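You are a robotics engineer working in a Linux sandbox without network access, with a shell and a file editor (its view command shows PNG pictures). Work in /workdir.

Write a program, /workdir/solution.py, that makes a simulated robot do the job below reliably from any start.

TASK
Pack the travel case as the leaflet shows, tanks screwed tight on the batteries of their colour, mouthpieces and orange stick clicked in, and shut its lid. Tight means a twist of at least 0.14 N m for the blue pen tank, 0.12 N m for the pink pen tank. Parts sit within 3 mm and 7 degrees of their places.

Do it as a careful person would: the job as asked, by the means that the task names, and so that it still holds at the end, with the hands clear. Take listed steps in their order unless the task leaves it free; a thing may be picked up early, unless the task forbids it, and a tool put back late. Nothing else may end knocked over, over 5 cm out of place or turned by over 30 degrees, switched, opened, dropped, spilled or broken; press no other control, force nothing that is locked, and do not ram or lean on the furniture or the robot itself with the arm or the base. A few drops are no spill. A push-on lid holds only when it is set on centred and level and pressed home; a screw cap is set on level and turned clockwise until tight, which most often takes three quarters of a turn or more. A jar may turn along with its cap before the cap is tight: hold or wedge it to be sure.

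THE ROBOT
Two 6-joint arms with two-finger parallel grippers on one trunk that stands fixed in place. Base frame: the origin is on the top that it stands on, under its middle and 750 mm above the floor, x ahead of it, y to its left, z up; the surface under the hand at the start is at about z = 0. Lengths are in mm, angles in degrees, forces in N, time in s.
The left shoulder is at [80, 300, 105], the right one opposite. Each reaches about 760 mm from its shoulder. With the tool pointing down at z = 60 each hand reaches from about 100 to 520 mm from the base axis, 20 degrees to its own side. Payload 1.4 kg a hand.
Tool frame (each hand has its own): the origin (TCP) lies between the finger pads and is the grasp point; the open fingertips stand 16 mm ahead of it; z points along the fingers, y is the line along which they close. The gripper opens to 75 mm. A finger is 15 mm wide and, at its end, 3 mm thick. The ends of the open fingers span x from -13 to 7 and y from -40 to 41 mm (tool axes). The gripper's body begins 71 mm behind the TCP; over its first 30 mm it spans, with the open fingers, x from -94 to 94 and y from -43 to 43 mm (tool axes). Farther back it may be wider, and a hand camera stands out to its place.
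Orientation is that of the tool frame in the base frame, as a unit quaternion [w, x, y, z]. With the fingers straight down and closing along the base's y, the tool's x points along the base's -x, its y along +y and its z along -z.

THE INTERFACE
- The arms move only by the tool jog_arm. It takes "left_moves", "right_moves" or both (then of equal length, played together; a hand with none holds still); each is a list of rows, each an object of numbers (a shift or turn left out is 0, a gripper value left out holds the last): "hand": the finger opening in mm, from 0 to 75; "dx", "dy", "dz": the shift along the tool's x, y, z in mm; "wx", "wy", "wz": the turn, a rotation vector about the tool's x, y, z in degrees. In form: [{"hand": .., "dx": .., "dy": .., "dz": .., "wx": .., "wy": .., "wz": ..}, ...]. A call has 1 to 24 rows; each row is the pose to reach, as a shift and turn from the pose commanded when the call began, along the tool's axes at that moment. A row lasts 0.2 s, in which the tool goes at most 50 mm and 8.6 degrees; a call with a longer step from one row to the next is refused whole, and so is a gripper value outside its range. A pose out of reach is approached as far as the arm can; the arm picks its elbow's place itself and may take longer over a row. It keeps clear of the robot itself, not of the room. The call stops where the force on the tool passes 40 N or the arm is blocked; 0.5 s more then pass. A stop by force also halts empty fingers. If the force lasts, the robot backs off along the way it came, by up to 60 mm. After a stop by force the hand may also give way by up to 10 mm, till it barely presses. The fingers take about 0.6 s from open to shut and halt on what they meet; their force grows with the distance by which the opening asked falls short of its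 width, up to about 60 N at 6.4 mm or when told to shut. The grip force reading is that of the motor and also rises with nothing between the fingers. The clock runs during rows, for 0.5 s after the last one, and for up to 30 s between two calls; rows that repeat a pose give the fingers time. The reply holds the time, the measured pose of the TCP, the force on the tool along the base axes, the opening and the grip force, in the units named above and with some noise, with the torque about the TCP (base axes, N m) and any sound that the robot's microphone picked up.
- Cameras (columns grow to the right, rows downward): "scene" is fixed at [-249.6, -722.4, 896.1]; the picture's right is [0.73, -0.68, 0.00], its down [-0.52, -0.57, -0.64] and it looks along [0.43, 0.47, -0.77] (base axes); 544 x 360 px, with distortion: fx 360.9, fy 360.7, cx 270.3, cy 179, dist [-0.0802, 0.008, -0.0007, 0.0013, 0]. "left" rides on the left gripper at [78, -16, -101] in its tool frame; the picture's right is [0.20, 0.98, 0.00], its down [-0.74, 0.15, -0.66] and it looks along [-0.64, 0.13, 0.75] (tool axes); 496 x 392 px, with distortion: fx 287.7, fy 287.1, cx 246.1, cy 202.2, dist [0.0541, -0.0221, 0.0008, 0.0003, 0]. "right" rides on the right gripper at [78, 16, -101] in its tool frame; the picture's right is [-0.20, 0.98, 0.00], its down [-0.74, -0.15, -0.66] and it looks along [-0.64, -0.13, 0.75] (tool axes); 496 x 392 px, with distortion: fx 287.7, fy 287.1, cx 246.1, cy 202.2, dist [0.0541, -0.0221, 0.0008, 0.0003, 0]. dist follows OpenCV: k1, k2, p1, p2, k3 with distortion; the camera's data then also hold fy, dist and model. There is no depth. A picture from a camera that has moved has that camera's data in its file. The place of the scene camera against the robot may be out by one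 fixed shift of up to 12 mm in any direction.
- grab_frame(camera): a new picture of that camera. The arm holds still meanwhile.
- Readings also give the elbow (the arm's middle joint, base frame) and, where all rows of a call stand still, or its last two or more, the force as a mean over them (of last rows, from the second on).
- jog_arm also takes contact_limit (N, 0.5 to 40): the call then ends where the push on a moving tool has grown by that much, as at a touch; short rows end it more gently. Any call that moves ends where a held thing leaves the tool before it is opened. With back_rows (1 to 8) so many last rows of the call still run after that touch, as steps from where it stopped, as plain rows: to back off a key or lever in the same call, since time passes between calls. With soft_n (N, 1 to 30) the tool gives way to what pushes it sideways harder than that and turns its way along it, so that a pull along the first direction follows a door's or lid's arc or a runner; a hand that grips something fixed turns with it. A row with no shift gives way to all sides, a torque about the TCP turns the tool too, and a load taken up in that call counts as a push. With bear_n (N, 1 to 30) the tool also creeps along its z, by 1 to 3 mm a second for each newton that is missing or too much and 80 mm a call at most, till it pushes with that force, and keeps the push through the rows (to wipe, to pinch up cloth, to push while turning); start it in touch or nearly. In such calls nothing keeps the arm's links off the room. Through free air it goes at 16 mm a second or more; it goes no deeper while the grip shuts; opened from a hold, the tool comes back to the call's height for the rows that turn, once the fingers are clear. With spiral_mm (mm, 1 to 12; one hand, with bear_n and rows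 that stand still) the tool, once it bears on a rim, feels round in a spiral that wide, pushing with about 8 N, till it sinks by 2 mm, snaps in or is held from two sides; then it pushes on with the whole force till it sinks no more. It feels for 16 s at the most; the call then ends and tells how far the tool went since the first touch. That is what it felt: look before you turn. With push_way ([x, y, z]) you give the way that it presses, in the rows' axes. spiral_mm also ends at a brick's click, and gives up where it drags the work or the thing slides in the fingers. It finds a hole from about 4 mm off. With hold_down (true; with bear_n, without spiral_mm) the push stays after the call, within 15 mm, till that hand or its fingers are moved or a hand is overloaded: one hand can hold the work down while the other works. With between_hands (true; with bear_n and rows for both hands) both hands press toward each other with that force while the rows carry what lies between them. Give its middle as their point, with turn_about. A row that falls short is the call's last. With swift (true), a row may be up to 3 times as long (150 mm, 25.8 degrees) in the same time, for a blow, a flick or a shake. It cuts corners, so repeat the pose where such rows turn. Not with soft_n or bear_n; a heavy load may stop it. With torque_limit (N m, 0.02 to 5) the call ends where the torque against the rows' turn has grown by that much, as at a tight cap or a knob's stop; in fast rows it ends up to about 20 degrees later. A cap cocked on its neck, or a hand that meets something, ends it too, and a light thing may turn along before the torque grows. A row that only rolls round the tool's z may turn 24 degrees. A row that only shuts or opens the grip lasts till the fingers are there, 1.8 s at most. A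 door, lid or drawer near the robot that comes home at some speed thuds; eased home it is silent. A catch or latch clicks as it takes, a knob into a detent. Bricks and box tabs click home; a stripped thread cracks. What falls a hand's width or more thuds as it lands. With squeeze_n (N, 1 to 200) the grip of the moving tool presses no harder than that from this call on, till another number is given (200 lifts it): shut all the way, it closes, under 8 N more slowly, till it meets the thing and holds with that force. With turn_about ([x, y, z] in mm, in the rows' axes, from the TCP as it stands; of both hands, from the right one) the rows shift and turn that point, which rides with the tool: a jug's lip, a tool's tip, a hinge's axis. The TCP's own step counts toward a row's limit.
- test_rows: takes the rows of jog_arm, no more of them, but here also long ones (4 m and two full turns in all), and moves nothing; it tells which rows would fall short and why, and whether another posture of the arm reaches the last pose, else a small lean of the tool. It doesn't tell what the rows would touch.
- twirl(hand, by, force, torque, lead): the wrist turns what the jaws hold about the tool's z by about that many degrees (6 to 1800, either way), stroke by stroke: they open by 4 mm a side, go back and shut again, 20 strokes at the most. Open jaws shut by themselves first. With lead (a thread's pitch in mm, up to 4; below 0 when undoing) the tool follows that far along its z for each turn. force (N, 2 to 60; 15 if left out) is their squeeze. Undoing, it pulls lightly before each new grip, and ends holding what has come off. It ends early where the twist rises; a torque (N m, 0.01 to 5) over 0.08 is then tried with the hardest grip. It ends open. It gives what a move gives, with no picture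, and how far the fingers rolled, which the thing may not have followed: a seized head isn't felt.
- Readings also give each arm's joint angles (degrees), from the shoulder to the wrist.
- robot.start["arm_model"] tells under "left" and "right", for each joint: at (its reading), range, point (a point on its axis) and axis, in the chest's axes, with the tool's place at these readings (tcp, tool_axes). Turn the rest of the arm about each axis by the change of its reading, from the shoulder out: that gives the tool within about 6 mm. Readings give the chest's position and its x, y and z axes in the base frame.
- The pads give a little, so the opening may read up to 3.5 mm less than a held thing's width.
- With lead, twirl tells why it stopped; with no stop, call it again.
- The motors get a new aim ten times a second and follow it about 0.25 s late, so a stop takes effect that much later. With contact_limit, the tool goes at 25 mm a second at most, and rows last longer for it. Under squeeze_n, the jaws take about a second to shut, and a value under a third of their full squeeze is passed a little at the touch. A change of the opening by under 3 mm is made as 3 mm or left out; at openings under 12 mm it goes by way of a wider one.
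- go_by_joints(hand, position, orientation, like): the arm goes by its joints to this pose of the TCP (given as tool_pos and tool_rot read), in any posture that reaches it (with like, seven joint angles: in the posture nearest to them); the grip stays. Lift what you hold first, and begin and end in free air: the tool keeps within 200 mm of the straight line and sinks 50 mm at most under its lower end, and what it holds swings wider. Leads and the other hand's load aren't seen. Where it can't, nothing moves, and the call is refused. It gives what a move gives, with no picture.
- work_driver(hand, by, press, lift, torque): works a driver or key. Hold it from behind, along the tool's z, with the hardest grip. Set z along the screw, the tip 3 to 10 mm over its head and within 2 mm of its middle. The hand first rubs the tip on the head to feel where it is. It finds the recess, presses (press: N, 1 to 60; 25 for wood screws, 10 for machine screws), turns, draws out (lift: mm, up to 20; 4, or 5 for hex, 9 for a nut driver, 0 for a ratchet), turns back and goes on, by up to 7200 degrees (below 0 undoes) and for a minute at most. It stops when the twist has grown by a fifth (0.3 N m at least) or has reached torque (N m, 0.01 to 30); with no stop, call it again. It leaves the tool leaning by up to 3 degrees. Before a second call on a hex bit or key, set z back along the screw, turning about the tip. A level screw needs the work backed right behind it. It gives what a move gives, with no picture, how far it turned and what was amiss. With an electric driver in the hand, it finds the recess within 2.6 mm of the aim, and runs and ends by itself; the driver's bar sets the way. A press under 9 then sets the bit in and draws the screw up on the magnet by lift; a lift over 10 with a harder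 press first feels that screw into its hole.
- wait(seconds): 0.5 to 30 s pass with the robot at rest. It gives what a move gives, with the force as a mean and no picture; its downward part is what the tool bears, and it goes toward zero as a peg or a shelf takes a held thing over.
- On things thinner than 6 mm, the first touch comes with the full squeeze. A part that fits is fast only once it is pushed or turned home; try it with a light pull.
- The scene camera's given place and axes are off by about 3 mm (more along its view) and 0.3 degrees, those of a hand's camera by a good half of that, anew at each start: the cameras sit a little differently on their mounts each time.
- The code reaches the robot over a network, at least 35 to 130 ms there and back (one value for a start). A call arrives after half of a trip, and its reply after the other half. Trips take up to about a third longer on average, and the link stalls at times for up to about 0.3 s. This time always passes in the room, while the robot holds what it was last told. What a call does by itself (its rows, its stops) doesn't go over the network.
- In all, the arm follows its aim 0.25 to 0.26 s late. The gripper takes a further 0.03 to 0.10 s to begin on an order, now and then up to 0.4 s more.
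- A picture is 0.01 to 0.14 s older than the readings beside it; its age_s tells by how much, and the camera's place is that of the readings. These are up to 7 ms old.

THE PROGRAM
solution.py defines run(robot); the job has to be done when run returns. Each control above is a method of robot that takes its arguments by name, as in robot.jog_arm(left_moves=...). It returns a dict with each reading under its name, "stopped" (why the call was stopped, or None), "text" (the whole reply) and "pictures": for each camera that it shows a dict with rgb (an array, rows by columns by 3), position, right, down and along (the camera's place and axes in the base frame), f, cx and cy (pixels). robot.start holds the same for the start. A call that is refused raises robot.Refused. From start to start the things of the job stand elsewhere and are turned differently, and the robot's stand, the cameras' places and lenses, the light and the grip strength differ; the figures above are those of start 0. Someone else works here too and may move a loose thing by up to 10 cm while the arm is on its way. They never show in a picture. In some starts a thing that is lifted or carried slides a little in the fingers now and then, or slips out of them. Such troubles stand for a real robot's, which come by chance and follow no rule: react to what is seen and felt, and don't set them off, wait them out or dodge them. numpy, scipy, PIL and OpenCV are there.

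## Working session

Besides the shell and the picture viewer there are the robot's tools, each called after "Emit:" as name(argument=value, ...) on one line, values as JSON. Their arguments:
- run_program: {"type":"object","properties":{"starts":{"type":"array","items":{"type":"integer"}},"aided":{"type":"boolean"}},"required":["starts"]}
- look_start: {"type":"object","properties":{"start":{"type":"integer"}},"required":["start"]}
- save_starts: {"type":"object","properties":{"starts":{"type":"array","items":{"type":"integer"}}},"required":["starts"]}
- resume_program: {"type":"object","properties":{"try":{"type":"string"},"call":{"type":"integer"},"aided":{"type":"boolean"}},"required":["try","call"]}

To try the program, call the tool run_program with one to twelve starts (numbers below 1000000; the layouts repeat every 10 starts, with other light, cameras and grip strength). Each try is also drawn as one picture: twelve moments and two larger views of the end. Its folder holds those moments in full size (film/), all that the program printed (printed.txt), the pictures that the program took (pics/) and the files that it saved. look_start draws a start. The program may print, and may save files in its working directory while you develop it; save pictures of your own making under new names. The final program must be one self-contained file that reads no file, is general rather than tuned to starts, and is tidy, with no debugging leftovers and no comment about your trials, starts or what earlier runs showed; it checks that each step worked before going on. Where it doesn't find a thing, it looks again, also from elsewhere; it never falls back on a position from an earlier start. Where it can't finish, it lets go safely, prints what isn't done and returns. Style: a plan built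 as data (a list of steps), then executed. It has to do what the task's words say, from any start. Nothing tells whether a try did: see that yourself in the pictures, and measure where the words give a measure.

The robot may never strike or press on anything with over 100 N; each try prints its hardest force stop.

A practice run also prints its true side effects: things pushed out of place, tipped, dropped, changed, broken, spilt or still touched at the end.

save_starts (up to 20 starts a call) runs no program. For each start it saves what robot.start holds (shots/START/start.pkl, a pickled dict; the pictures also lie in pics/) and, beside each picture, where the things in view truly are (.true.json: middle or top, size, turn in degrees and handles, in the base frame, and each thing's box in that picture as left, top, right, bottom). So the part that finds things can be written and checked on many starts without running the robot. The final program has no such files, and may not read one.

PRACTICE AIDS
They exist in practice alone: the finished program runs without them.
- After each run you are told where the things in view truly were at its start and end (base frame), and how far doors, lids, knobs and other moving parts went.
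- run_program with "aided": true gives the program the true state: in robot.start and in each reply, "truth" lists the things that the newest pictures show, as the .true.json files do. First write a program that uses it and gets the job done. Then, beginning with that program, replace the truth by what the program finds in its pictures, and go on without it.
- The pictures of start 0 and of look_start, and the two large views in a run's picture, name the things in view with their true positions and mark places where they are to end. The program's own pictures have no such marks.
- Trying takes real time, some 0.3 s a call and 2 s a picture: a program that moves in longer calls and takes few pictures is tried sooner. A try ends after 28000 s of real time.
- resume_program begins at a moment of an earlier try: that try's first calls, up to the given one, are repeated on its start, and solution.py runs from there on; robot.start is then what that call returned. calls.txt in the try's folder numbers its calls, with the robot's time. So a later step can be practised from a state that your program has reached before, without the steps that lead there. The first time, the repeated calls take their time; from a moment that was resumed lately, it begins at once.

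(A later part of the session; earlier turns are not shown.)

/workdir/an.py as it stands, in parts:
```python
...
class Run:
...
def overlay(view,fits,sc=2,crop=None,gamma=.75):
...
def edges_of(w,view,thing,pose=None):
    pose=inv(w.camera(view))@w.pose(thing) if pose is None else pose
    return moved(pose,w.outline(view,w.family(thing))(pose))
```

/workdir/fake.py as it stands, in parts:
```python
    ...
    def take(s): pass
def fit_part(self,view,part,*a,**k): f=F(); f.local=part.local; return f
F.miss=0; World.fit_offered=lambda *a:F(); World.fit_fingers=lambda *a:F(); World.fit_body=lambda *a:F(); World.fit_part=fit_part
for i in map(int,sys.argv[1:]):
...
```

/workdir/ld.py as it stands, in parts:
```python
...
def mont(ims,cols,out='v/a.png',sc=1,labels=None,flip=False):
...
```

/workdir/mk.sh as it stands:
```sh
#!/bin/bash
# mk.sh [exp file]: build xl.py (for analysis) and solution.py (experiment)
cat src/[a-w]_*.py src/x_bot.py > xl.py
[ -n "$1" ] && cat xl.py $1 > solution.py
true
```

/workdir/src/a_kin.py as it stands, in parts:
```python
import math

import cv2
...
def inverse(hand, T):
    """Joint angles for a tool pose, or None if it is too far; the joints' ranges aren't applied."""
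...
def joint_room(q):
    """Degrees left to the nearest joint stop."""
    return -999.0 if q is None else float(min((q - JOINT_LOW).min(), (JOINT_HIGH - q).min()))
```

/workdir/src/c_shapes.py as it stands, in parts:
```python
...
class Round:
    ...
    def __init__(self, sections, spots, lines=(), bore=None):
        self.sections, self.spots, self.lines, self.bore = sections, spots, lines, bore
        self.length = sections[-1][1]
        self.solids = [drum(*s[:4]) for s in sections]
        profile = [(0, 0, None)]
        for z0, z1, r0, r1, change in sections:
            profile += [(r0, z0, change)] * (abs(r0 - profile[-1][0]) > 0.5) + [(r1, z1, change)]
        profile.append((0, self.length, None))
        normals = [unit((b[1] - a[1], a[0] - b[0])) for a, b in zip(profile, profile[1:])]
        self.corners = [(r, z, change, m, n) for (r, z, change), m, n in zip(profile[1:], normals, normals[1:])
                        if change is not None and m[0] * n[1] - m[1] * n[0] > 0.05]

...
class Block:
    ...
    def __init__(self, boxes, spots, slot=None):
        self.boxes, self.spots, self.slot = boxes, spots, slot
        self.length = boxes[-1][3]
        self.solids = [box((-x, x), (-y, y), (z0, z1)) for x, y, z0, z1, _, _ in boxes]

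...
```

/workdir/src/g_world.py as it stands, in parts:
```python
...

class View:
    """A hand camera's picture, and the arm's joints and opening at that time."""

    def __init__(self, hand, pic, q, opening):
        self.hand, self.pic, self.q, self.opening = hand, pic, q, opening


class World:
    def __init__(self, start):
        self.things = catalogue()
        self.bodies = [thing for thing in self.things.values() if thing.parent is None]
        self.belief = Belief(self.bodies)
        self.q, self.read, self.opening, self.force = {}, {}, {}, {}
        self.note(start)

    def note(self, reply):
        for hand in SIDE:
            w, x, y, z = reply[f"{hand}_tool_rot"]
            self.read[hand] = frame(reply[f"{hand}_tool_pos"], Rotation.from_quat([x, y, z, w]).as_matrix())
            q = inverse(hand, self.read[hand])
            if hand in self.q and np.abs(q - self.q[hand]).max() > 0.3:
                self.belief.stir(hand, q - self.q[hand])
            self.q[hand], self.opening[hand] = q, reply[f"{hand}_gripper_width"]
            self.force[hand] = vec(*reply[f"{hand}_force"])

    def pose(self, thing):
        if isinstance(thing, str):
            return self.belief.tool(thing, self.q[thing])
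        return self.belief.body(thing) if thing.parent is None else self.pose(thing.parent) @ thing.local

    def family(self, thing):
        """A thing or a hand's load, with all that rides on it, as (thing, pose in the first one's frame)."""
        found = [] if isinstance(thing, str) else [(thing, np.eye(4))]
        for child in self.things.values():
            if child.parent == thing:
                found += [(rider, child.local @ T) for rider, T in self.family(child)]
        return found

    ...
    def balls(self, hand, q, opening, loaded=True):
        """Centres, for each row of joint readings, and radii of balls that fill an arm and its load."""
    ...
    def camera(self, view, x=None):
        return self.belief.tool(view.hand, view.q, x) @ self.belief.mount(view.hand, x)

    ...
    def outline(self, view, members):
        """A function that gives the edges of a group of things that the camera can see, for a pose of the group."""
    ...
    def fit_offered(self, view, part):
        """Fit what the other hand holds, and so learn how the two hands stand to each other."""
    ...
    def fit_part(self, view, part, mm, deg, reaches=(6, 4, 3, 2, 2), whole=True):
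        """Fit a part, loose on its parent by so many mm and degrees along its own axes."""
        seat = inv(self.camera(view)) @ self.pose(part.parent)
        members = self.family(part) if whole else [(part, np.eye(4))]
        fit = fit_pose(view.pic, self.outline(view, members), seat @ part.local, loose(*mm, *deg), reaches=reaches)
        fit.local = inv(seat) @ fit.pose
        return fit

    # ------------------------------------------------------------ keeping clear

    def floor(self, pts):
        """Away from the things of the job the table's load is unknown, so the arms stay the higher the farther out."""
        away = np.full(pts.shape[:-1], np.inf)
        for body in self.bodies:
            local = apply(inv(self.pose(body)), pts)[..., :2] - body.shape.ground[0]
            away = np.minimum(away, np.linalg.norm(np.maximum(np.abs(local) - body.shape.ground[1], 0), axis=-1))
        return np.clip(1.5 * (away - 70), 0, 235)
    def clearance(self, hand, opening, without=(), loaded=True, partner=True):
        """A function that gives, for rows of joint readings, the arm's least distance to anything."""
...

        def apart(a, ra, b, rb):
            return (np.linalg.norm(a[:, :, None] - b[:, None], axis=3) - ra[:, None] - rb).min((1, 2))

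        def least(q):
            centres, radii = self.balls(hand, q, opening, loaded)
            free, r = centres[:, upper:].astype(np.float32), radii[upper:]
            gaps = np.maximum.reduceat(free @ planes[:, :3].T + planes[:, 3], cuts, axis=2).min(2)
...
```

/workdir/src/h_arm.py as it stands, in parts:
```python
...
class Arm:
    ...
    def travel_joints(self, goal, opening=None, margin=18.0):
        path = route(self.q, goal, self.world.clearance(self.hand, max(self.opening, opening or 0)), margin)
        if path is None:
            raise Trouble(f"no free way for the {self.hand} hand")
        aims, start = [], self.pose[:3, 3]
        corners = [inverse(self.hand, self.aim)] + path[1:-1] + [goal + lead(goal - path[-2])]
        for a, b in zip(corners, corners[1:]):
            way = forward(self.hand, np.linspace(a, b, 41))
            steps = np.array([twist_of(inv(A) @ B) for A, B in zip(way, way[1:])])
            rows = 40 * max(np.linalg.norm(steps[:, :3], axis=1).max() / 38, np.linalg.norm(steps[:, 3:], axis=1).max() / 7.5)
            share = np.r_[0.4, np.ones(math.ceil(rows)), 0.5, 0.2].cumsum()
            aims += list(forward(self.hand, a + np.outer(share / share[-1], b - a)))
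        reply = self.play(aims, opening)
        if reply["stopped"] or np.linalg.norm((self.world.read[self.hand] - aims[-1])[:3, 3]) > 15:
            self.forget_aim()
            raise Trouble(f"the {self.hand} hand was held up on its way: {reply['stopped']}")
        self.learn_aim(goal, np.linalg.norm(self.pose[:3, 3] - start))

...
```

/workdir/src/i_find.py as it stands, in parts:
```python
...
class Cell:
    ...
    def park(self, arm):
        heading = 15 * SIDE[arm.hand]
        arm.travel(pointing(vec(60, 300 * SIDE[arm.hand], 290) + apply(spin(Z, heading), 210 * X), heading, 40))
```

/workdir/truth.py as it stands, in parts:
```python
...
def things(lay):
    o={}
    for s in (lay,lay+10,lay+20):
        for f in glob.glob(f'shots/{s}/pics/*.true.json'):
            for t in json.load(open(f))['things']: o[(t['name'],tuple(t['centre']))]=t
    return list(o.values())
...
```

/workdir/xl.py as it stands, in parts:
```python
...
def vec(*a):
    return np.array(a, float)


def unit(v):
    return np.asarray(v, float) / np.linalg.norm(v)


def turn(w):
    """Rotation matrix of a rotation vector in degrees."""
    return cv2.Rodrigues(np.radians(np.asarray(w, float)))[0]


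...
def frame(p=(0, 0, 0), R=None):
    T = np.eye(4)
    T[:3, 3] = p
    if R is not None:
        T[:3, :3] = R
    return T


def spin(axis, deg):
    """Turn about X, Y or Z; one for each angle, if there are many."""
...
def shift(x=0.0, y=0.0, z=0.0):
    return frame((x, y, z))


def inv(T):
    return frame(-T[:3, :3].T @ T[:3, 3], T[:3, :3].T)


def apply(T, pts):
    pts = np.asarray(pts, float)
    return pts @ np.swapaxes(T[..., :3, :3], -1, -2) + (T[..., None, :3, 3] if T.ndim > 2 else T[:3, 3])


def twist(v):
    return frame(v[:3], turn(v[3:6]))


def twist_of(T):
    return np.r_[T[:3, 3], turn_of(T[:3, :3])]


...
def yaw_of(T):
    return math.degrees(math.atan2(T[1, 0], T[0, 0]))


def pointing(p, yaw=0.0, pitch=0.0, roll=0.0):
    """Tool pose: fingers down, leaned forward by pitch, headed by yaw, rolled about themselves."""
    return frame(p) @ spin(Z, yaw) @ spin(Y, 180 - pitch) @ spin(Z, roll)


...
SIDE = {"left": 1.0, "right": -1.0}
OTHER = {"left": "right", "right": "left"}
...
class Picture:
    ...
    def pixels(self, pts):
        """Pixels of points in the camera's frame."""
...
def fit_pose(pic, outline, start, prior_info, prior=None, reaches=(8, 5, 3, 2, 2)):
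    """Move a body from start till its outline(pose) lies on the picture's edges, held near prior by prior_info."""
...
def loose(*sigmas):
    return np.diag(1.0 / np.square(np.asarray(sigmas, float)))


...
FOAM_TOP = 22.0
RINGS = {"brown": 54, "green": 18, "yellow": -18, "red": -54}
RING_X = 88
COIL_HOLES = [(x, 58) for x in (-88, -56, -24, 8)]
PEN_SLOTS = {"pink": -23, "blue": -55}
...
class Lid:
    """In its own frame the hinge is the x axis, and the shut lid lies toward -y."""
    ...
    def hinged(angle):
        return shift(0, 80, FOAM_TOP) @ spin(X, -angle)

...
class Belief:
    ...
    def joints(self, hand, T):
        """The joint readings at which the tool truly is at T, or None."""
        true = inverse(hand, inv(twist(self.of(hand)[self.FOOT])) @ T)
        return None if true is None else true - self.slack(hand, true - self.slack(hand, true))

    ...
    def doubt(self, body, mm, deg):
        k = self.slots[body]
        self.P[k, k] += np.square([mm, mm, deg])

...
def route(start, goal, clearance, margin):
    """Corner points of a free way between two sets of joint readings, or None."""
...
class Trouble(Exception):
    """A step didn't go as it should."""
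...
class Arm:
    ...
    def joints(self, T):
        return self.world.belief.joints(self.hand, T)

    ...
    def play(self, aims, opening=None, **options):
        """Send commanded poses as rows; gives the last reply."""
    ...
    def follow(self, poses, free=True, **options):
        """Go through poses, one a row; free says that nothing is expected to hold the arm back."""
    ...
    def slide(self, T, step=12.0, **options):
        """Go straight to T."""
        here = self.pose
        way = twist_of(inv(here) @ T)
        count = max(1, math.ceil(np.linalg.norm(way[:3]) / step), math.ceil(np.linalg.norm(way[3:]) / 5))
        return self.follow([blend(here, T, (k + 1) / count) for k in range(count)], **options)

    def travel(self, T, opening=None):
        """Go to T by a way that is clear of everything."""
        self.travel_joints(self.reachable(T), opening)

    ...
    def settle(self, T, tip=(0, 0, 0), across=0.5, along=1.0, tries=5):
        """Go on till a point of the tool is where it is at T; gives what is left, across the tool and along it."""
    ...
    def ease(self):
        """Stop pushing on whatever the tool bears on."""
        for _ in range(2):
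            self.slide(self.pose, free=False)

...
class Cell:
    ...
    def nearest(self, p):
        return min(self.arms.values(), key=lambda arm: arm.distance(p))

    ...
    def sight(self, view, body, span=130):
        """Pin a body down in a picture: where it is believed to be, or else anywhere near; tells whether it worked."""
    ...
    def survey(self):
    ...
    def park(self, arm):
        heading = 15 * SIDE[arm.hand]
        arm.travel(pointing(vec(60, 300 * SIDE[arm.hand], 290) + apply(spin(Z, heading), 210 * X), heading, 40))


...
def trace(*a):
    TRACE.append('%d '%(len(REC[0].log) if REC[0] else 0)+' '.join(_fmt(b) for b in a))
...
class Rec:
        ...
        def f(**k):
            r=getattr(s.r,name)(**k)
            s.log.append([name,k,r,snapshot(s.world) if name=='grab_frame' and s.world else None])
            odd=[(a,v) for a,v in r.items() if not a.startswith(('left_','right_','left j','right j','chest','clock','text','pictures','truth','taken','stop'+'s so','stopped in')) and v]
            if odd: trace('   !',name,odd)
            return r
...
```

```bash
cd /workdir && python3 - <<'EOF'
s=open('src/g_world.py').read()
a=s.index('    def fit_part('); b=s.index('    # ------------------------------------------------------------ keeping clear')
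s=s[:a]+'''    def fit_part(self, view, part, mm, deg, tries=(np.eye(4),), reaches=(6, 4, 3, 2, 2)):
        """Fit a part, loose on its parent by so many mm and degrees along its own axes, from each of some displacements."""
        seat = inv(self.camera(view)) @ self.pose(part.parent)
        visible, prior = self.outline(view, self.family(part)), seat @ part.local
        fits = [fit_pose(view.pic, visible, prior @ T, loose(*mm, *deg), prior, reaches) for T in tries]
        fit = max(fits, key=lambda f: f.share * f.count)
        fit.local = inv(seat) @ fit.pose
        return fit

'''+s[b:]
s=s.replace('''        self.q, self.read, self.opening, self.force = {}, {}, {}, {}
''','''        self.q, self.read, self.opening, self.force, self.torque, self.sounds = {}, {}, {}, {}, {}, []
''').replace('''            self.force[hand] = vec(*reply[f"{hand}_force"])
''','''            self.force[hand], self.torque[hand] = vec(*reply[f"{hand}_force"]), vec(*reply[f"{hand}_wrist_torque"])
        if reply.get("heard"):
            self.sounds.append(str(reply["heard"]))
''')
open('src/g_world.py','w').write(s)
EOF
cat > src/j_hands.py <<'EOF'


# ---------------------------------------------------------------- taking and setting parts

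FINGERTIP = 16.3
ALL_ROUND = range(0, 360, 10)
LEANS = [np.eye(4)] + [shift(z=8) @ twist((0, 0, 0, deg * math.cos(a), deg * math.sin(a), 0)) @ shift(z=-8)
                       for deg, count in ((2, 6), (4, 10)) for a in np.arange(count) * 2 * np.pi / count]


def from_above(height, yaws=ALL_ROUND, lean=0.0):
    """Tool poses in a standing part's frame, with the fingertips down to that height on it."""
    return [shift(z=height) @ spin(Z, yaw) @ spin(Y, 180 - lean) @ shift(z=-FINGERTIP) for yaw in yaws]


def from_the_side(station, past, yaws=ALL_ROUND, way=1):
    """Tool poses in a part's frame, across its axis and with the fingertips so far past it; x runs that way along it."""
    return [shift(z=station) @ spin(Z, yaw) @ spin(Y, -90 * way) @ shift(z=past - FINGERTIP) for yaw in yaws]


def raised(T, mm):
    return shift(z=mm) @ T


def between_pads(local, shape):
    """A part's pose in the tool's frame, once the pads have squared it up between them."""
    axis = local[:3, 2]
    if isinstance(shape, Round):
        face = unit(Y - axis[1] * axis)
    else:
        face = max((sign * local[:3, k] for k in (0, 1) for sign in (-1, 1)), key=lambda v: v[1])
    pivot = local[:3, 3] + axis * ((10 * Z - local[:3, 3]) @ axis)
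    return frame(pivot * vec(1, 0, 1), turn(np.degrees(np.cross(face, Y)))) @ frame(-pivot) @ local


class Hands(Cell):
    def body_of(self, thing):
        while isinstance(thing.parent, Thing):
            thing = thing.parent
        return thing

    def root_of(self, thing):
        """The part that a thing is fitted to and that stands by itself, or the thing."""
        while isinstance(thing.parent, Thing) and thing.parent.parent is not None:
            thing = thing.parent
        return thing

    def see(self, arm, body):
        view = arm.look()
        if not self.sight(view, body):
            raise Trouble(f"the {body.name} isn't where it was")
        return view

    def see_part(self, view, part):
        """Note how a part stands or lies in its place."""
        part = self.root_of(part)
        tall = part.local[2, 2] > 0.9 and part.shape.length > 60
        if tall:
            fit = self.world.fit_part(view, part, (0.4, 0.4, 0.1), (2, 2, 0.5), LEANS)
        else:
            fit = self.world.fit_part(view, part, *part.play)
        trace("part", part.name, fit.share, fit.count, twist_of(inv(part.local) @ fit.local), fit.local[:3, 3], fit.local[:3, 2] * 57.3)
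        if fit.share > 0.5 and fit.count > 10:
            part.local = fit.local
        return fit

    def see_load(self, view, part):
        fit = self.world.fit_part(view, part, (0.5, 0.5, 0.4), (1, 1, 1))
        trace("load", part.name, fit.share, fit.count, twist_of(inv(part.local) @ fit.local), fit.local[:3, 3], fit.local[:3, 2] * 57.3)
        if fit.share > 0.55 and fit.count > 10:
            part.local = fit.local
        return fit

    def attach(self, part, parent):
        part.local = inv(self.world.pose(parent)) @ self.world.pose(part)
        part.parent = parent

    def take(self, arm, part, grips, width, force, lift, later=lambda grip: []):
        world, body = self.world, self.body_of(part)
        opening, here = width + 18, world.pose(part)
        ways = [(0.02 * abs(arm.roll(here @ G)) - hover, [here @ G, raised(here @ G, max(hover, lift))] + later(G))
                for G in grips for hover in (28, 18)]
        poses = arm.best(ways, opening, [thing for thing, _ in world.family(part)], checked=2)
        if poses is None:
            raise Trouble(f"no room to take the {part.name}")
        grip = inv(here) @ poses[0]
        arm.travel(poses[1], opening)
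        self.see_part(self.see(arm, body), part)
        arm.slide(world.pose(part) @ grip, 8)
        self.see_part(self.see(arm, body), part)
        arm.settle(world.pose(part) @ grip, across=0.6)
        got = arm.grip(0, force)
        world.belief.doubt(body, 0.3, 0.2)
        self.see(arm, body)
        self.attach(part, arm.hand)
        trace("grip", part.name, got, part.local[:3, 3], part.local[:3, 2] * 57.3)
        part.local = between_pads(part.local, part.shape)
        world.belief.doubt(body, 0.3, 0.2)
        arm.slide(raised(arm.pose, lift), 5)
        self.see_load(arm.look(), part)

    def insert(self, arm, part, base, entry, depth, yaws=ALL_ROUND, spare_turn=0, hover=10):
        """Bring a held part's lower end into a hole whose mouth is at entry on base, and so deep."""
        world, body = self.world, self.body_of(base)

        def goal(gap, yaw):
            return world.pose(base) @ entry @ shift(z=gap) @ spin(Z, yaw) @ inv(part.local)

        def sunk():
            p = (inv(world.pose(base) @ entry) @ world.pose(part))[:3, 3]
            trace("sunk", p, world.force[arm.hand])
            return -p[2]

        def look():
            view = self.see(arm, body)
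            if base is not body:
                self.see_part(view, base)
            return view

        ways = [(0.02 * abs(arm.roll(goal(0, yaw - spare_turn / 2))),
                 [goal(hover, yaw)] + [goal(-depth, yaw - turned) for turned in range(0, spare_turn + 1, 30)]) for yaw in yaws]
        poses = arm.best(ways, arm.opening + 8, [] if base is body else [base], loaded=False)
        if poses is None:
            raise Trouble(f"no room to set the {part.name}")
        yaw = yaw_of(inv(world.pose(base) @ entry) @ poses[0] @ part.local)
        arm.travel(goal(hover, yaw))
        self.see_load(look(), part)
        for attempt in range(4):
            arm.slide(goal(3, yaw), 6)
            look()
            trace("ready", arm.settle(goal(2.5, yaw), part.local[:3, 3], across=0.4))
            arm.slide(goal(-min(depth, 4) - 2, yaw), 2, free=False)
            if attempt >= 2:
                arm.play([arm.aim] * 3, bear_n=5, spiral_mm=2 * attempt - 1)
            self.see(arm, body)
            if sunk() > min(depth / 2, 2):
                break
        else:
            raise Trouble(f"the {part.name} doesn't go in")
        if depth > 4:
            arm.slide(goal(-depth - 1, yaw), 3, free=False)
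            sunk()

    def click(self, arm, since, most=30.0):
        """Push the load down till a snap is among the sounds since that many; tells whether there is one."""
        start = arm.aim
        for depth in np.arange(3, most + 9, 3):
            if "snap" in " ".join(self.world.sounds[since:]) or self.world.force[arm.hand][2] > most:
                break
            reply = arm.play([raised(start, -depth)] * 2)
            trace("push", depth, self.world.force[arm.hand], arm.pose[:3, 3])
            if reply["stopped"]:
                break
        arm.ease()
        return "snap" in " ".join(self.world.sounds[since:])

    def let_go(self, arm, part, parent, local, wider=10, rise=25):
        arm.ease()
        arm.grip(arm.opening + wider)
        part.parent, part.local = parent, local
        arm.slide(raised(arm.pose, rise), 8)

    def lay(self, arm, part, seat, turns, above):
        """Lower a part that is held level to so far above its seat in the case, turned about itself to suit the hand."""
        world, case = self.world, self.things["case"]
        about = min(turns, key=lambda a: (seat @ spin(Z, a) @ inv(part.local))[2, 2])

        def goal(gap):
            return raised(world.pose(case) @ seat @ spin(Z, about) @ inv(part.local), gap)

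        def where():
            here = inv(world.pose(case)) @ world.pose(part)
            trace("at", here[:3, 3] - seat[:3, 3], here[:3, 2] * 57.3, world.force[arm.hand], apply(inv(world.pose(case)) @ arm.pose, FINGERTIP * Z))

        clear = FOAM_TOP + part.shape.thickness / 2 - seat[2, 3]
        arm.travel(goal(clear + 22))
        self.see_load(self.see(arm, case), part)
        arm.slide(goal(clear + 3), 6)
        self.see_load(self.see(arm, case), part)
        trace("ready", arm.settle(goal(clear + 1.5), across=0.4))
        where()
        for gap in above:
            arm.slide(goal(gap), 2, free=False)
            self.see(arm, case)
            where()
        self.let_go(arm, part, case, seat @ spin(Z, about), 8)
        fit = world.fit_part(self.see(arm, case), part, (2, 2, 2), (2, 2, 2))
        trace("lies", fit.share, fit.count, fit.local[:3, 3], fit.local[:3, 2] * 57.3)

    def meet(self, giver, taker, part, grips, rolls, spare=(0,)):
        """Hold a part out, at one of the wrist's rolls and with room to roll on, and close the other hand on it."""
        world, s = self.world, SIDE[giver.hand]
        clear = {arm: world.clearance(arm.hand, 40, partner=False) for arm in (giver, taker)}
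        ranked = []
        for x in (260, 300, 340):
            for y in (-40, 0, 40):
                for z in (250, 290, 330):
                    for pitch in (45, 60):
                        for roll in rolls:
                            T = pointing((x, s * y, z), -50 * s, pitch, roll) @ shift(z=-60)
                            giving = [giver.joints(T @ spin(Z, more)) for more in spare]
                            taking = [[taker.joints(T @ part.local @ G @ shift(z=-back)) for back in (0, 45)] for G in grips]
                            k = int(np.argmax([min(map(joint_room, pair)) for pair in taking]))
                            room = min(map(joint_room, giving + taking[k]))
                            if room > 5:
                                gap = min(clear[giver](np.array(giving)).min(), clear[taker](np.array(taking[k])).min())
                                ranked.append((min(room, 15) + min(gap, 40), gap, T, grips[k]))
        _, gap, T, grip = max(ranked, key=lambda entry: entry[0], default=(0, 0, None, None))
        trace("meet", gap, len(ranked))
        if gap < 20:
            raise Trouble("no room for the hands to meet")
        giver.travel(T)
        self.see_load(giver.look(), part)
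        taker.travel(world.pose(part) @ grip @ shift(z=-45), 60)
        for back in (45, 22, 0):
            taker.settle(world.pose(part) @ grip @ shift(z=-back), across=2, along=2)
            fit = world.fit_offered(taker.look(), part)
            trace("offered", fit.share, fit.count, fit.miss)
            if fit.share < 0.4:
                raise Trouble(f"the {part.name} isn't seen in the other hand")
            fit.take()
        taker.settle(world.pose(part) @ grip, across=0.7, along=0.7)
        got = taker.grip(0)
        self.attach(part, taker.hand)
        trace("taken", got, part.local[:3, 3], part.local[:3, 2] * 57.3, world.force[taker.hand])
        part.local = between_pads(part.local, part.shape)

    def withdraw(self, arm, opening, mm):
        arm.grip(opening)
        arm.slide(arm.pose @ shift(z=-mm))
        self.park(arm)
EOF
python3 - <<'EOF'
s=open('/workdir/src/c_shapes.py').read()
s=s.replace('''        self.length = sections[-1][1]
''','''        self.length, self.thickness = sections[-1][1], 2 * max(s[2] for s in sections)
''').replace('''        self.length = boxes[-1][3]
''','''        self.length, self.thickness = boxes[-1][3], 2 * max(b[1] for b in boxes)
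''')
open('/workdir/src/c_shapes.py','w').write(s)
EOF
cat > src/k_job.py <<'EOF'


# ---------------------------------------------------------------- the steps of the job

TANK_ON_BATTERY, MOUTHPIECE_ON_TANK, STICK_ON_PLUG = 70.0, 39.0, 38.0
TIGHT = 0.17


def lying(x, y, z):
    return shift(x, y, z) @ spin(Y, 90)


class Packer(Hands):
    def look_round(self):
        self.survey()
        self.case, self.stand = self.things["case"], self.things["pen parts holder"]
        self.fitter = self.nearest(self.world.pose(self.stand)[:3, 3])
        self.packer = self.arms[OTHER[self.fitter.hand]]

    def screw_tank(self, colour):
        world, arm, tank, battery = self.world, self.fitter, self.things[f"{colour} tank"], self.things[f"{colour} battery"]
        socket = shift(*battery.local[:2, 3], self.stand.shape.top)
        self.take(arm, tank, from_above(21), 13.8, 40, 20)
        self.insert(arm, tank, battery, shift(z=74), 2.7, spare_turn=180)
        seat = world.pose(battery) @ shift(z=68)
        yaw = yaw_of(inv(seat) @ world.pose(tank))
        arm.follow([seat @ spin(Z, yaw - a) @ inv(tank.local) for a in np.linspace(7.5, 180, 24)], free=False)
        arm.ease()
        self.see(arm, self.stand)
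        trace("turned", (inv(world.pose(battery)) @ world.pose(tank))[:3, 3])
        battery.parent, battery.local = arm.hand, tank.local @ shift(z=-TANK_ON_BATTERY - 1.3)
        tank.parent, tank.local = battery, shift(z=TANK_ON_BATTERY + 1.3)
        arm.slide(raised(arm.pose, 20), 5)
        self.see_load(arm.look(), battery)
        self.meet(arm, self.packer, battery, from_the_side(45, 6.5), (0,), (-100, -50, 0, 50, 100))
        self.tighten(arm, battery)
        tank.local = shift(z=TANK_ON_BATTERY)
        self.attach(battery, arm.hand)
        battery.local = between_pads(battery.local, battery.shape)
        self.withdraw(self.packer, 40, 45)
        self.see_load(arm.look(), battery)
        self.insert(arm, battery, self.stand, socket, 16)
        self.let_go(arm, battery, self.stand, socket @ shift(z=-16), rise=28)

    def tighten(self, arm, battery):
        """Turn the tank stroke by stroke, while the other hand holds its battery, till the fingers slide at a good twist."""
        world = self.world
        pen = world.pose(battery)
        hold = inv(pen) @ arm.pose
        middle = pen @ shift(z=hold[2, 3]) @ spin(Z, yaw_of(hold)) @ spin(X, 180)
        for stroke in range(10):
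            arm.grip(26)
            arm.follow([middle @ spin(Z, a) for a in np.linspace(100 if stroke else 0, -100, 27)[1:]])
            arm.grip(0, 40 if stroke < 7 else 60)
            twists = []
            for end in (-60, -20, 20, 60, 100):
                arm.follow([middle @ spin(Z, end - a) for a in (33, 26, 19, 12, 6, 0, 0, 0)], free=False)
                twists.append((world.torque[arm.hand] - world.torque[OTHER[arm.hand]]) @ pen[:3, 2] / 2)
            trace("stroke", twists, world.force[arm.hand], arm.opening)
            if np.mean(twists[1:]) > TIGHT:
                return
        raise Trouble("the tank doesn't come tight")

    def click_mouthpiece(self, colour):
        arm, part, tank = self.fitter, self.things[f"{colour} mouthpiece"], self.things[f"{colour} tank"]
        self.take(arm, part, from_above(10.5, lean=15), 8.4, 50, 15)
        since = len(self.world.sounds)
        self.insert(arm, part, tank, shift(z=45), 4, hover=8)
        if not self.click(arm, since):
            raise Trouble(f"the {part.name} doesn't click")
        self.let_go(arm, part, tank, shift(z=MOUTHPIECE_ON_TANK), rise=14)

    def pack_pen(self, colour):
        battery = self.things[f"{colour} battery"]
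        self.take(self.fitter, battery, from_above(TANK_ON_BATTERY + 21), 13.8, 40, 20)
        self.meet(self.fitter, self.packer, battery, from_the_side(49, 5), (0,))
        self.withdraw(self.fitter, 32, 50)
        self.see_load(self.packer.look(), battery)
        self.lay(self.packer, battery, lying(-99.75, PEN_SLOTS[colour], 15), range(0, 360, 2), (6, 3, 1, -1, -3))

    def pack_car_plug(self):
        world, part, seat = self.world, self.things["car plug"], lying(0.3, 18, 15)
        grips = from_the_side(24, 2.5, (0,), -1) + from_the_side(24, 2.5, (180,), 1)
        grips = [G for G in grips + from_the_side(24, 2.5, (180,), -1) + from_the_side(24, 2.5, (0,), 1) if (part.local @ G)[2, 2] < 0]
        self.take(self.packer, part, grips, 18.8, 30, 25, lambda G: [world.pose(self.case) @ raised(seat, 10) @ G])
        self.lay(self.packer, part, seat, range(0, 360, 2), (14, 12, 10))

    def click_stick(self):
        arm, stick, plug = self.fitter, self.things["stick"], self.things["wall plug"]
        self.take(arm, stick, from_above(22, (0, 180)), 9.2, 50, 20, lambda G: [self.world.pose(plug) @ shift(z=50) @ G])
        since = len(self.world.sounds)
        self.insert(arm, stick, plug, shift(z=46), 4, (0,))
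        if not self.click(arm, since):
            raise Trouble("the stick doesn't click")
        plug.parent, plug.local = arm.hand, stick.local @ shift(z=-STICK_ON_PLUG)
        stick.parent, stick.local = plug, shift(z=STICK_ON_PLUG)
        arm.slide(raised(arm.pose, 25), 5)
        self.see_load(arm.look(), plug)

    def pack_wall_plug(self):
        plug = self.things["wall plug"]
        self.meet(self.fitter, self.packer, plug, from_the_side(31, -2, (90, 270)), range(-90, 91, 15))
        self.withdraw(self.fitter, 30, 40)
        self.see_load(self.packer.look(), plug)
        self.lay(self.packer, plug, lying(-100, 18, 15), (90, 270), (12, 9, 7, 5.5))

    def pack_upright(self, name, grips, width, hole, depth):
        arm, part = self.packer, self.things[name]
        self.take(arm, part, grips, width, 30, 22)
        self.insert(arm, part, self.case, shift(*hole, FOAM_TOP), depth)
        self.let_go(arm, part, self.case, shift(*hole, FOAM_TOP - depth))
EOF
cat > exp/e10.py <<'EOF'

def lid_test(c):
    w=c.world; lid=c.things['lid']; case=c.case
    def cage(x,a,flip):
        return w.pose(case)@Lid.hinged(a)@shift(x,-160+16,17)@spin(X,a-90)@spin(X,-90-0.0+max(0,90-a)*-.5)@spin(Z,flip)@shift(z=-FINGERTIP)
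    best=None
    for arm in c.arms.values():
        ways=[(abs(x)/50,[raised(cage(x,112,f),0)]+[cage(x,a,f) for a in (100,90,80,70)]) for x in range(-95,96,19) for f in (0,180)]
        p=arm.best(ways,75,[lid])
        trace(arm.hand,p is not None)
        if p is not None: best=arm,p
    arm,p=best
    trace(p[0][:3,3],p[0][:3,2],arm.joints(p[0]))
    return arm,p

def experiment(robot):
    c=Packer(robot); robot.world=w=c.world; T=c.things
    c.look_round()
    steps=[(c.screw_tank,'blue'),(c.screw_tank,'pink'),(c.click_mouthpiece,'blue'),(c.click_mouthpiece,'pink'),(c.pack_pen,'pink'),(c.pack_pen,'blue'),(c.pack_car_plug,),(c.click_stick,),(c.pack_wall_plug,)]
    steps+=[(c.pack_upright,f'coil {k+1}',from_above(15),10.7,COIL_HOLES[k],11) for k in range(4)]
    steps+=[(c.pack_upright,f'{k} refill',from_above(31),14.4,(RING_X,y),16) for k,y in RINGS.items()]
    for f,*a in steps:
        trace('=====',f.__name__,a[:1]); f(*a)
    c.park(c.packer)
EOF
./mk.sh exp/e10.py; python3 fake.py 0 2 7; rm -f log.pkl; tail -5 trace.txt | cut -c1-200
```

```text
line 1692, in run | line 1718, in experiment | line 1586, in screw_tank | line 1612, in tighten sol.Trouble: the tank doesn't come tight
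0 calls 177 pics 27 robot s 348 cpu 8.5
line 1692, in run | line 1718, in experiment | line 1586, in screw_tank | line 1612, in tighten sol.Trouble: the tank doesn't come tight
2 calls 172 pics 27 robot s 327 cpu 6.3
line 1692, in run | line 1718, in experiment | line 1586, in screw_tank | line 1612, in tighten sol.Trouble: the tank doesn't come tight
7 calls 171 pics 27 robot s 335 cpu 6.0
    ~~~~~~~~~~~~^^^^^^^^^^^^^^
  File "solution.py", line 1612, in tighten
    raise Trouble("the tank doesn't come tight")
sol.Trouble: the tank doesn't come tight
```

```bash
cd /workdir && sed -i "s/^F.miss=0;/g['TIGHT']=-1; F.miss=0;/" fake.py && python3 fake.py 0 1 2 3 4 5 6 7 8 9; rm -f log.pkl; tail -3 trace.txt | cut -c1-200
```

```text
0 calls 518 pics 182 robot s 758 cpu 23.5
1 calls 520 pics 182 robot s 759 cpu 26.6
line 1692, in run | line 1718, in experiment | line 1626, in pack_pen | line 1533, in meet | line 1134, in travel | line 1139, in travel_joints sol.Trouble: no free way for the left hand
2 calls 232 pics 84 robot s 361 cpu 19.0
3 calls 524 pics 182 robot s 752 cpu 24.0
4 calls 520 pics 182 robot s 746 cpu 23.5
5 calls 522 pics 182 robot s 756 cpu 23.7
6 calls 517 pics 182 robot s 754 cpu 23.9
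line 1692, in run | line 1718, in experiment | line 1629, in pack_pen | line 1495, in lay | line 1134, in travel | line 1082, in reachable sol.Trouble: the left hand can't reach [ 220. -121.   64.]
7 calls 220 pics 71 robot s 354 cpu 11.0
8 calls 533 pics 182 robot s 780 cpu 33.1
9 calls 520 pics 182 robot s 754 cpu 25.8
700    ! jog_arm [[heard snap]]
701    ! jog_arm [[heard snap]]
702    ! jog_arm [[heard snap]]
```

```bash
cd /workdir && python3 - <<'EOF'
s=open('src/g_world.py').read()
s=s.replace('''        def apart(a, ra, b, rb):
            return (np.linalg.norm(a[:, :, None] - b[:, None], axis=3) - ra[:, None] - rb).min((1, 2))

''','').replace('''class View:''','''def apart(a, ra, b, rb):
    """The least distance between two sets of balls, for each row of their centres."""
    return (np.linalg.norm(a[:, :, None] - b[:, None], axis=3) - ra[:, None] - rb).min((1, 2))


class View:''')
open('src/g_world.py','w').write(s)
s=open('src/j_hands.py').read()
a=s.index('def from_the_side'); b=s.index('def raised')
s=s[:a]+'''def from_the_side(station, past, yaws=ALL_ROUND, way=1, lean=0.0):
    """Tool poses in a part's frame, across its axis and with the fingertips so far past it; x runs that way along it."""
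    return [shift(z=station) @ spin(Z, yaw) @ spin(Y, -90 * way) @ shift(z=past) @ spin(Y, -lean) @ shift(z=-FINGERTIP) for yaw in yaws]


'''+s[b:]
a=s.index('    def meet('); b=s.index('        giver.travel(T)')
s=s[:a]+'''    def meeting(self, giver, taker, part, grips, rolls, spare):
        """Where to hold a part out, at one of the wrist's rolls and with room to roll on, and which grip suits the taker."""
        world, s = self.world, SIDE[giver.hand]
        clear = {arm: world.clearance(arm.hand, 50, partner=False) for arm in (giver, taker)}
        ranked = []
        for x, y, z, pitch, roll in itertools.product((260, 300, 340), (-40, 0, 40), (250, 290, 330), (45, 60), rolls):
            T = pointing((x, s * y, z), -50 * s, pitch, roll) @ shift(z=-60)
            giving = [giver.joints(T @ spin(Z, more)) for more in spare]
            if min(map(joint_room, giving)) < 5:
                continue
            poses = [T @ part.local @ G for G in grips]
            k = int(np.argmax([joint_room(inverse(taker.hand, pose)) for pose in poses]))
            taking = [taker.joints(poses[k] @ shift(z=-back)) for back in (0, 45)]
            room = min(map(joint_room, giving + taking))
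            if room > 5:
                gap = min(clear[giver](np.array(giving)).min(), clear[taker](np.array(taking)).min())
                held = world.balls(giver.hand, np.array(giving), 26, loaded=False)
                between = min(apart(*world.balls(taker.hand, q, 50), *held).min() for q in taking)
                ranked.append((min(room, 15) + min(gap, 40) + 2 * min(between, 25), gap, between, T, grips[k]))
        _, gap, between, T, grip = max(ranked, key=lambda entry: entry[0], default=(0, 0, 0, None, None))
        trace("meet", gap, between, len(ranked))
        if gap < 20 or between < 6:
            raise Trouble("no room for the hands to meet")
        return T, grip

    def meet(self, giver, taker, part, grips, rolls, spare=(0,)):
        """Hold a part out and close the other hand on it."""
        world = self.world
        T, grip = self.meeting(giver, taker, part, grips, rolls, spare)
'''+s[b:]
s=s.replace("shift(z=-45), 60)","shift(z=-45), 50)")
s=s.replace('''    def lay(self,''','''    def lean_for(self, arm, seat, station, past, turns):
        """How a hand has to lean along a part to lay it on its seat in the case."""
        ways = []
        for lean in (0, 8, 16, 24, -10):
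            poses = [seat @ G for G in from_the_side(station, past, turns, lean=lean)]
            T = self.world.pose(self.things["case"]) @ min(poses, key=lambda T: T[2, 2])
            ways.append((abs(lean - 4) / 8, [raised(T, 45), raised(T, 20), T]))
        poses = arm.best(ways, 30, loaded=False, checked=2)
        if poses is None:
            raise Trouble(f"the {arm.hand} hand can't reach into the case")
        return round(-math.degrees(math.asin((self.world.pose(self.things["case"]) @ seat)[:3, 2] @ poses[0][:3, 2])))

    def lay(self,''')
open('src/j_hands.py','w').write(s)
s=open('src/k_job.py').read()
s=s.replace('''        self.meet(self.fitter, self.packer, battery, from_the_side(49, 5), (0,))
''','''        lean = self.lean_for(self.packer, lying(-99.75, PEN_SLOTS[colour], 15), 49, 5, ALL_ROUND)
        trace("lean", lean)
        self.meet(self.fitter, self.packer, battery, from_the_side(49 - lean / 6, 5, lean=lean), (-60, 0, 60))
''').replace('''        self.meet(self.fitter, self.packer, plug, from_the_side(31, -2, (90, 270)), range(-90, 91, 15))
''','''        lean = self.lean_for(self.packer, lying(-100, 18, 15), 31, -2, (90, 270))
        trace("lean", lean)
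        self.meet(self.fitter, self.packer, plug, from_the_side(31, -2, (90, 270), lean=lean), range(-90, 91, 15))
''')
open('src/k_job.py','w').write(s)
s=open('src/a_kin.py').read()
s=s.replace("import math\n","import itertools\nimport math\n",1)
open('src/a_kin.py','w').write(s)
EOF
./mk.sh exp/e10.py; for i in 0 2 7; do python3 fake.py $i; grep "meet\|lean" trace.txt | tr '\n' ';'; echo; done; rm -f log.pkl
```

```text
line 1718, in run | line 1744, in experiment | line 1676, in pack_wall_plug | line 1494, in lean_for sol.Trouble: the right hand can't reach into the case
0 calls 317 pics 114 robot s 487 cpu 13.6
75 meet 73.93 28.05 35;153 meet 73.93 27.02 35;272 lean 0;272 meet 59.21 42.21 104;332 lean 0;332 meet 59.78 43.34 109;    lean = self.lean_for(self.packer, lying(-100, 18, 15), 31, -2, (90, 270));  File "solution.py", line 1494, in lean_for;
line 1718, in run | line 1744, in experiment | line 1676, in pack_wall_plug | line 1494, in lean_for sol.Trouble: the left hand can't reach into the case
2 calls 299 pics 114 robot s 445 cpu 11.9
72 meet 111.08 27.36 35;151 meet 111.08 27.39 35;263 lean 0;263 meet 131.06 31.51 105;316 lean 0;316 meet 131.06 31.44 105;    lean = self.lean_for(self.packer, lying(-100, 18, 15), 31, -2, (90, 270));  File "solution.py", line 1494, in lean_for;
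line 1718, in run | line 1744, in experiment | line 1650, in pack_pen | line 1555, in meet | line 1137, in travel | line 1142, in travel_joints sol.Trouble: no free way for the left hand
7 calls 244 pics 84 robot s 385 cpu 18.2
71 meet 110.49 27.26 34;150 meet 110.49 27.30 35;266 lean 8;266 meet 121.92 39.76 103;325 lean 16;325 meet 144.32 34.85 79;    self.meet(self.fitter, self.packer, battery, from_the_side(49 - lean / 6, 5, lean=lean), (-60, 0, 60));  File "solution.py", line 1555, in meet;
```

```bash
cd /workdir && python3 - <<'EOF'
s=open('src/k_job.py').read()
s=s.replace('''        lean = self.lean_for(self.packer, lying(-100, 18, 15), 31, -2, (90, 270))
''','''        seat = lying(-100, 18, 15) @ spin(Z, 90)
        lean = self.lean_for(self.packer, seat, 31, -2, (90, 270))
''').replace("lying(-100, 18, 15), (90, 270), (12, 9, 7, 5.5))","seat, (0, 180), (12, 9, 7, 5.5))")
open('src/k_job.py','w').write(s)
s=open('src/h_arm.py').read()
s=s.replace('''        if path is None:
''','''        if path is None:
            trace("no way", self.q, goal, self.world.clearance(self.hand, 50)(np.linspace(self.q, goal, 12)), self.world.clearance(self.hand, 50, partner=False)(np.linspace(self.q, goal, 12)))
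''')
open('src/h_arm.py','w').write(s)
EOF
./mk.sh exp/e10.py; for i in 7; do python3 fake.py $i; grep "no way " trace.txt | tr '\n' ';'; echo; done; rm -f log.pkl
```

```text
line 1720, in run | line 1746, in experiment | line 1651, in pack_pen | line 1556, in meet | line 1137, in travel | line 1143, in travel_joints sol.Trouble: no free way for the left hand
7 calls 244 pics 84 robot s 385 cpu 18.9
328 no way [70.06 44.38 57.81 69.47 86.42 -23.47] [27.43 -6.81 76.76 73.82 74.99 98.97] [-29.43 -31.57 -34.58 -50.51 -46.70 -32.93 -37.77 -24.16 -12.73 -7.23 4.75 34.60] [17.70 43.99 69.47 88.94 104.68 125.02 143.30 161.71 173.18 182.47 191.33 190.84];
```

```bash
cd /workdir && python3 - <<'EOF'
s=open('src/h_arm.py').read()
a=s.index('        path = route(self.q, goal'); b=s.index('        aims, start = [], self.pose')
s=s[:a]+'''        clearance = self.world.clearance(self.hand, max(self.opening, opening or 0))
        path = route(self.q, goal, clearance, margin) if clearance(goal)[0] > -6 else None
        if path is None:
            trace("no way", self.q, goal, clearance(np.linspace(self.q, goal, 12)))
            raise Trouble(f"no free way for the {self.hand} hand")
'''+s[b:]
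open('src/h_arm.py','w').write(s)
s=open('src/i_find.py').read()
a=s.index('        arm.travel(pointing(vec(60, 300 * SIDE')
s=s[:a]+'''        T = pointing(vec(60, 300 * SIDE[arm.hand], 290) + apply(spin(Z, heading), 210 * X), heading, 40)
        if np.linalg.norm((T - arm.pose)[:3, 3]) > 20:
            arm.travel(T)
'''
open('src/i_find.py','w').write(s)
s=open('src/j_hands.py').read()
s=s.replace('''        world, body = self.world, self.body_of(part)
        opening, here''','''        world, body = self.world, self.body_of(part)
        self.park(self.arms[OTHER[arm.hand]])
        opening, here''').replace('''        world = self.world
        T, grip = self.meeting(''','''        world = self.world
        self.park(taker)
        T, grip = self.meeting(''')
open('src/j_hands.py','w').write(s)
EOF
./mk.sh exp/e10.py; for i in 0 2 7; do python3 fake.py $i; grep "no way \|lean\|meet" trace.txt | tr '\n' ';'; echo; done; rm -f log.pkl
```

```text
0 calls 523 pics 182 robot s 767 cpu 21.2
75 meet 73.93 28.05 35;153 meet 73.93 27.02 35;272 lean 0;272 meet 59.21 42.21 104;333 lean 0;333 meet 59.78 43.34 109;428 lean 0;428 meet 66.31 30.96 63;
2 calls 496 pics 182 robot s 690 cpu 17.7
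72 meet 111.08 27.36 35;151 meet 111.08 27.39 35;263 lean 0;263 meet 131.06 31.51 105;317 lean 0;317 meet 131.06 31.44 105;417 lean 0;417 meet 92.84 30.19 60;
7 calls 512 pics 182 robot s 705 cpu 19.6
71 meet 110.49 27.26 34;150 meet 110.49 27.30 35;266 lean 8;266 meet 121.92 39.76 103;326 lean 16;326 meet 144.32 34.85 79;429 lean 16;429 meet 129.55 28.03 27;
```

Emit:
run_program(starts=[0], aided=true)

```text
start 0: the program ran to its end; ended at 391 s after 197 calls; force stops 0; side effects: tank blue is still touched; picture: runs/018_start0/film.png
truly, at the start (base frame, mm): travel case middle [213.0, -240.0, 11.0], turned -87.0 degrees; blue pen battery middle [207.0, 108.0, 41.0], turned -92.0 degrees; pink pen battery middle [205.0, 58.0, 41.0], turned -92.0 degrees; white wall plug middle [192.0, -17.0, 27.0], turned 178.0 degrees; short car plug middle [132.0, -492.0, 21.0], turned -178.0 degrees; tobacco refill middle [231.0, -511.0, 27.0], turned -88.0 degrees; brass pen coil middle [179.0, -421.0, 18.0], turned -88.0 degrees; menthol refill middle [227.0, -420.0, 27.0], turned -88.0 degrees; brass pen coil middle [180.0, -467.0, 18.0], turned -88.0 degrees; vanilla refill middle [229.0, -465.0, 27.0], turned -88.0 degrees; brass pen coil middle [182.0, -513.0, 18.0], turned -88.0 degrees; cherry refill middle [233.0, -557.0, 27.0], turned -88.0 degrees; brass pen coil middle [184.0, -559.0, 18.0], turned -88.0 degrees; blue pen tank middle [158.0, 60.0, 31.0], turned -92.0 degrees; pink pen tank middle [160.0, 110.0, 31.0], turned -92.0 degrees; orange charging stick middle [117.0, -14.0, 29.0], turned 178.0 degrees
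truly, at the end (base frame, mm): travel case middle [213.0, -240.0, 11.0], turned -87.0 degrees; blue pen battery middle [206.0, 109.0, 57.0], turned 60.0 degrees; pink pen battery middle [205.0, 58.0, 41.0], turned -92.0 degrees; white wall plug middle [192.0, -17.0, 27.0], turned 178.0 degrees; short car plug middle [132.0, -492.0, 21.0], turned -178.0 degrees; tobacco refill middle [231.0, -511.0, 27.0], turned -88.0 degrees; brass pen coil middle [179.0, -421.0, 18.0], turned -88.0 degrees; menthol refill middle [227.0, -420.0, 27.0], turned -88.0 degrees; brass pen coil middle [180.0, -467.0, 18.0], turned -88.0 degrees; vanilla refill middle [229.0, -465.0, 27.0], turned -88.0 degrees; brass pen coil middle [182.0, -513.0, 18.0], turned -88.0 degrees; cherry refill middle [233.0, -557.0, 27.0], turned -88.0 degrees; brass pen coil middle [184.0, -559.0, 18.0], turned -88.0 degrees; blue pen tank middle [208.0, 109.0, 112.0], turned -141.0 degrees; pink pen tank middle [160.0, 109.0, 31.0], turned -92.0 degrees; black mouthpiece middle [110.0, 61.0, 24.0], turned -92.0 degrees
truly, parts that move: travel case lid turns from 0 (shut) to 112 (open) degrees: 112 at the start, 112 to 112 on the way, 112 at the end
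line 1725, in run | line 1751, in experiment | line 1620, in screw_tank | line 1466, in insert <run_path>.Trouble: the blue battery doesn't go in
```

```bash
cd /workdir && cat > tr.sh <<'EOF'
#!/bin/bash
# tr.sh run [start] : filtered trace
cat runs/$(printf %03d $1)_start${2:-*}/trace.txt | grep -v "sight\|guess\|fingers\|^ \|^Trace" | cut -c1-200
EOF
chmod +x tr.sh; ./tr.sh 18 0
```

```text
49 ===== screw_tank [blue]
52 part blue tank 0.80 51 [-0.05 -0.06 -0.00 0.02 -0.10 0.00] [-20.05 -2.06 8.00] [-0.10 -0.02 57.30]
54 part blue tank 0.82 59 [0.12 0.10 0.00 -0.05 0.08 0.00] [-19.93 -1.95 8.00] [-0.02 0.03 57.30]
59 grip blue tank 12.80 [1.15 0.01 37.62] [-0.09 -0.47 -57.30]
61 load blue tank 0.90 36 [-0.27 0.01 -0.05 0.18 0.19 0.00] [1.37 -0.17 37.66] [-0.35 -0.01 -57.30]
64 part blue battery 0.73 33 [-0.07 0.09 0.00 -2.00 -1.80 -0.00] [-70.07 45.09 4.00] [-1.80 2.00 57.24]
64 load blue tank 1.00 40 [0.02 0.09 0.02 -0.09 0.06 -0.00] [1.41 -0.09 37.65] [-0.34 0.09 -57.30]
66 part blue battery 0.69 27 [-0.05 -0.19 -0.00 2.01 2.02 -0.00] [-70.12 44.90 4.01] [0.22 -0.02 57.30]
67 ready [0.27 0.43]
69 sunk [-0.20 0.31 -2.74] [0.20 -0.10 2.30]
73 turned [-0.12 0.13 71.31]
75 load blue battery 0.67 68 [0.25 -0.10 -0.08 0.08 -0.15 0.00] [1.57 -0.12 109.03] [-0.28 -0.07 -57.30]
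75 meet 72.69 27.84 32
77 load blue battery 0.94 93 [0.33 -0.30 0.09 -0.24 -0.15 -0.00] [1.12 -0.14 108.94] [-0.01 0.02 -57.30]
80 offered 0.86 155 [0.68 -3.92 0.70 -0.31 0.11 0.02]
83 offered 0.85 147 [0.23 -0.70 -0.05 0.28 0.31 -0.02]
85 offered 0.85 137 [0.19 -0.12 0.69 0.43 0.39 -0.03]
87 taken 12.50 [-43.92 -0.23 7.71] [57.30 0.00 -0.12] [-0.10 0.20 0.00]
98 stroke [0.05 0.00 0.02 0.01 -0.01] [0.50 -1.10 0.50] 12.80
109 stroke [0.04 0.03 0.03 0.03 0.01] [0.20 -1.10 0.30] 12.80
120 stroke [0.02 0.01 0.03 0.02 0.01] [0.30 -0.40 1.20] 12.80
131 stroke [0.00 0.04 0.03 0.03 0.02] [0.70 -1.40 1.10] 12.80
142 stroke [0.04 0.02 0.13 0.17 0.17] [0.00 0.00 -1.40] 12.80
153 stroke [0.21 0.17 0.19 0.16 0.20] [-0.10 -0.10 -0.70] 13.00
158 load blue battery 0.51 45 [-0.19 -0.39 0.10 0.16 -0.45 0.00] [1.46 0.17 110.42] [-0.39 -0.18 -57.30]
160 load blue battery 0.62 53 [-0.12 -0.95 0.13 -0.08 -0.55 0.00] [1.14 0.63 110.39] [-0.30 -0.43 -57.30]
167 ready [1.02 -0.03]
169 sunk [-0.06 0.57 -1.17] [1.80 -2.90 2.10]
175 ready [0.24 -0.16]
177 sunk [-0.56 -0.02 -0.34] [1.90 -0.30 3.90]
184 ready [0.48 0.19]
186    ! jog_arm [[the left tool went since the first touch [-1.20 0.40 -0.10]]]
187 sunk [-0.55 -0.82 -0.39] [-0.90 0.60 7.40]
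194 ready [1.03 -2.10]
196    ! jog_arm [[the left tool went since the first touch [4.10 0.20 -0.40]]]
197 sunk [-0.18 -0.78 -0.51] [0.60 2.00 7.70]
197 Traceback (most recent call last):
<run_path>.Trouble: the blue battery doesn't go in
```

```bash
cd /workdir && python3 - <<'EOF'
from an import *
r=Run(18,0); ims=[];lab=[]
print(r.pics[-16:])
for i in (76,157,159,161,168,176):
    w,v=r.world(i); t=w.things['blue battery']
    c=v.pic.pixels(apply(inv(w.camera(v))@w.pose(t),Z*50)).astype(int)
    ims.append(overlay(v,[edges_of(w,v,t)],4,(c[0]-30,c[1]-45,c[0]+30,c[1]+95))); lab.append(i)
    for pr in (((.5,.5,.4),(1,1,1)),((4,4,1),(3,3,1))):
        f=w.fit_part(v,t,*pr,reaches=(8,6,4,3,2,2)); print(i,'%.2f'%f.share,f.count,f.local[:3,3],f.local[:3,2]*57.3)
mont(ims,6,'v/a.png',1,lab)
EOF
```

```text
[72, 74, 76, 79, 82, 84, 157, 159, 161, 168, 170, 176, 178, 186, 188, 196]
76 0.94 93 [  1.12  -0.14 108.94] [ -0.01   0.02 -57.3 ]
76 0.94 93 [  1.01  -0.14 108.88] [  0.08   0.02 -57.3 ]
157 0.49 43 [  1.49   0.2  110.42] [ -0.41  -0.2  -57.3 ]
157 0.53 47 [  2.44   0.75 110.34] [ -0.84  -0.61 -57.29]
159 0.62 53 [  1.15   0.63 110.39] [ -0.31  -0.43 -57.3 ]
159 0.63 55 [  0.9    0.79 110.71] [ -0.31  -0.48 -57.3 ]
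161 0.54 46 [  1.09  -0.05 110.47] [ -0.31  -0.1  -57.3 ]
161 0.65 58 [  2.46  -1.25 110.44] [ -1.01   0.58 -57.29]
168 0.49 34 [  1.27   0.84 110.44] [ -0.41  -0.49 -57.3 ]
168 0.64 46 [  2.86   0.74 110.6 ] [ -1.31  -0.45 -57.28]
176 0.57 41 [  1.06  -0.42 110.46] [ -0.3   0.1 -57.3]
176 0.68 50 [  2.33  -1.1  110.46] [ -0.96   0.47 -57.29]
```

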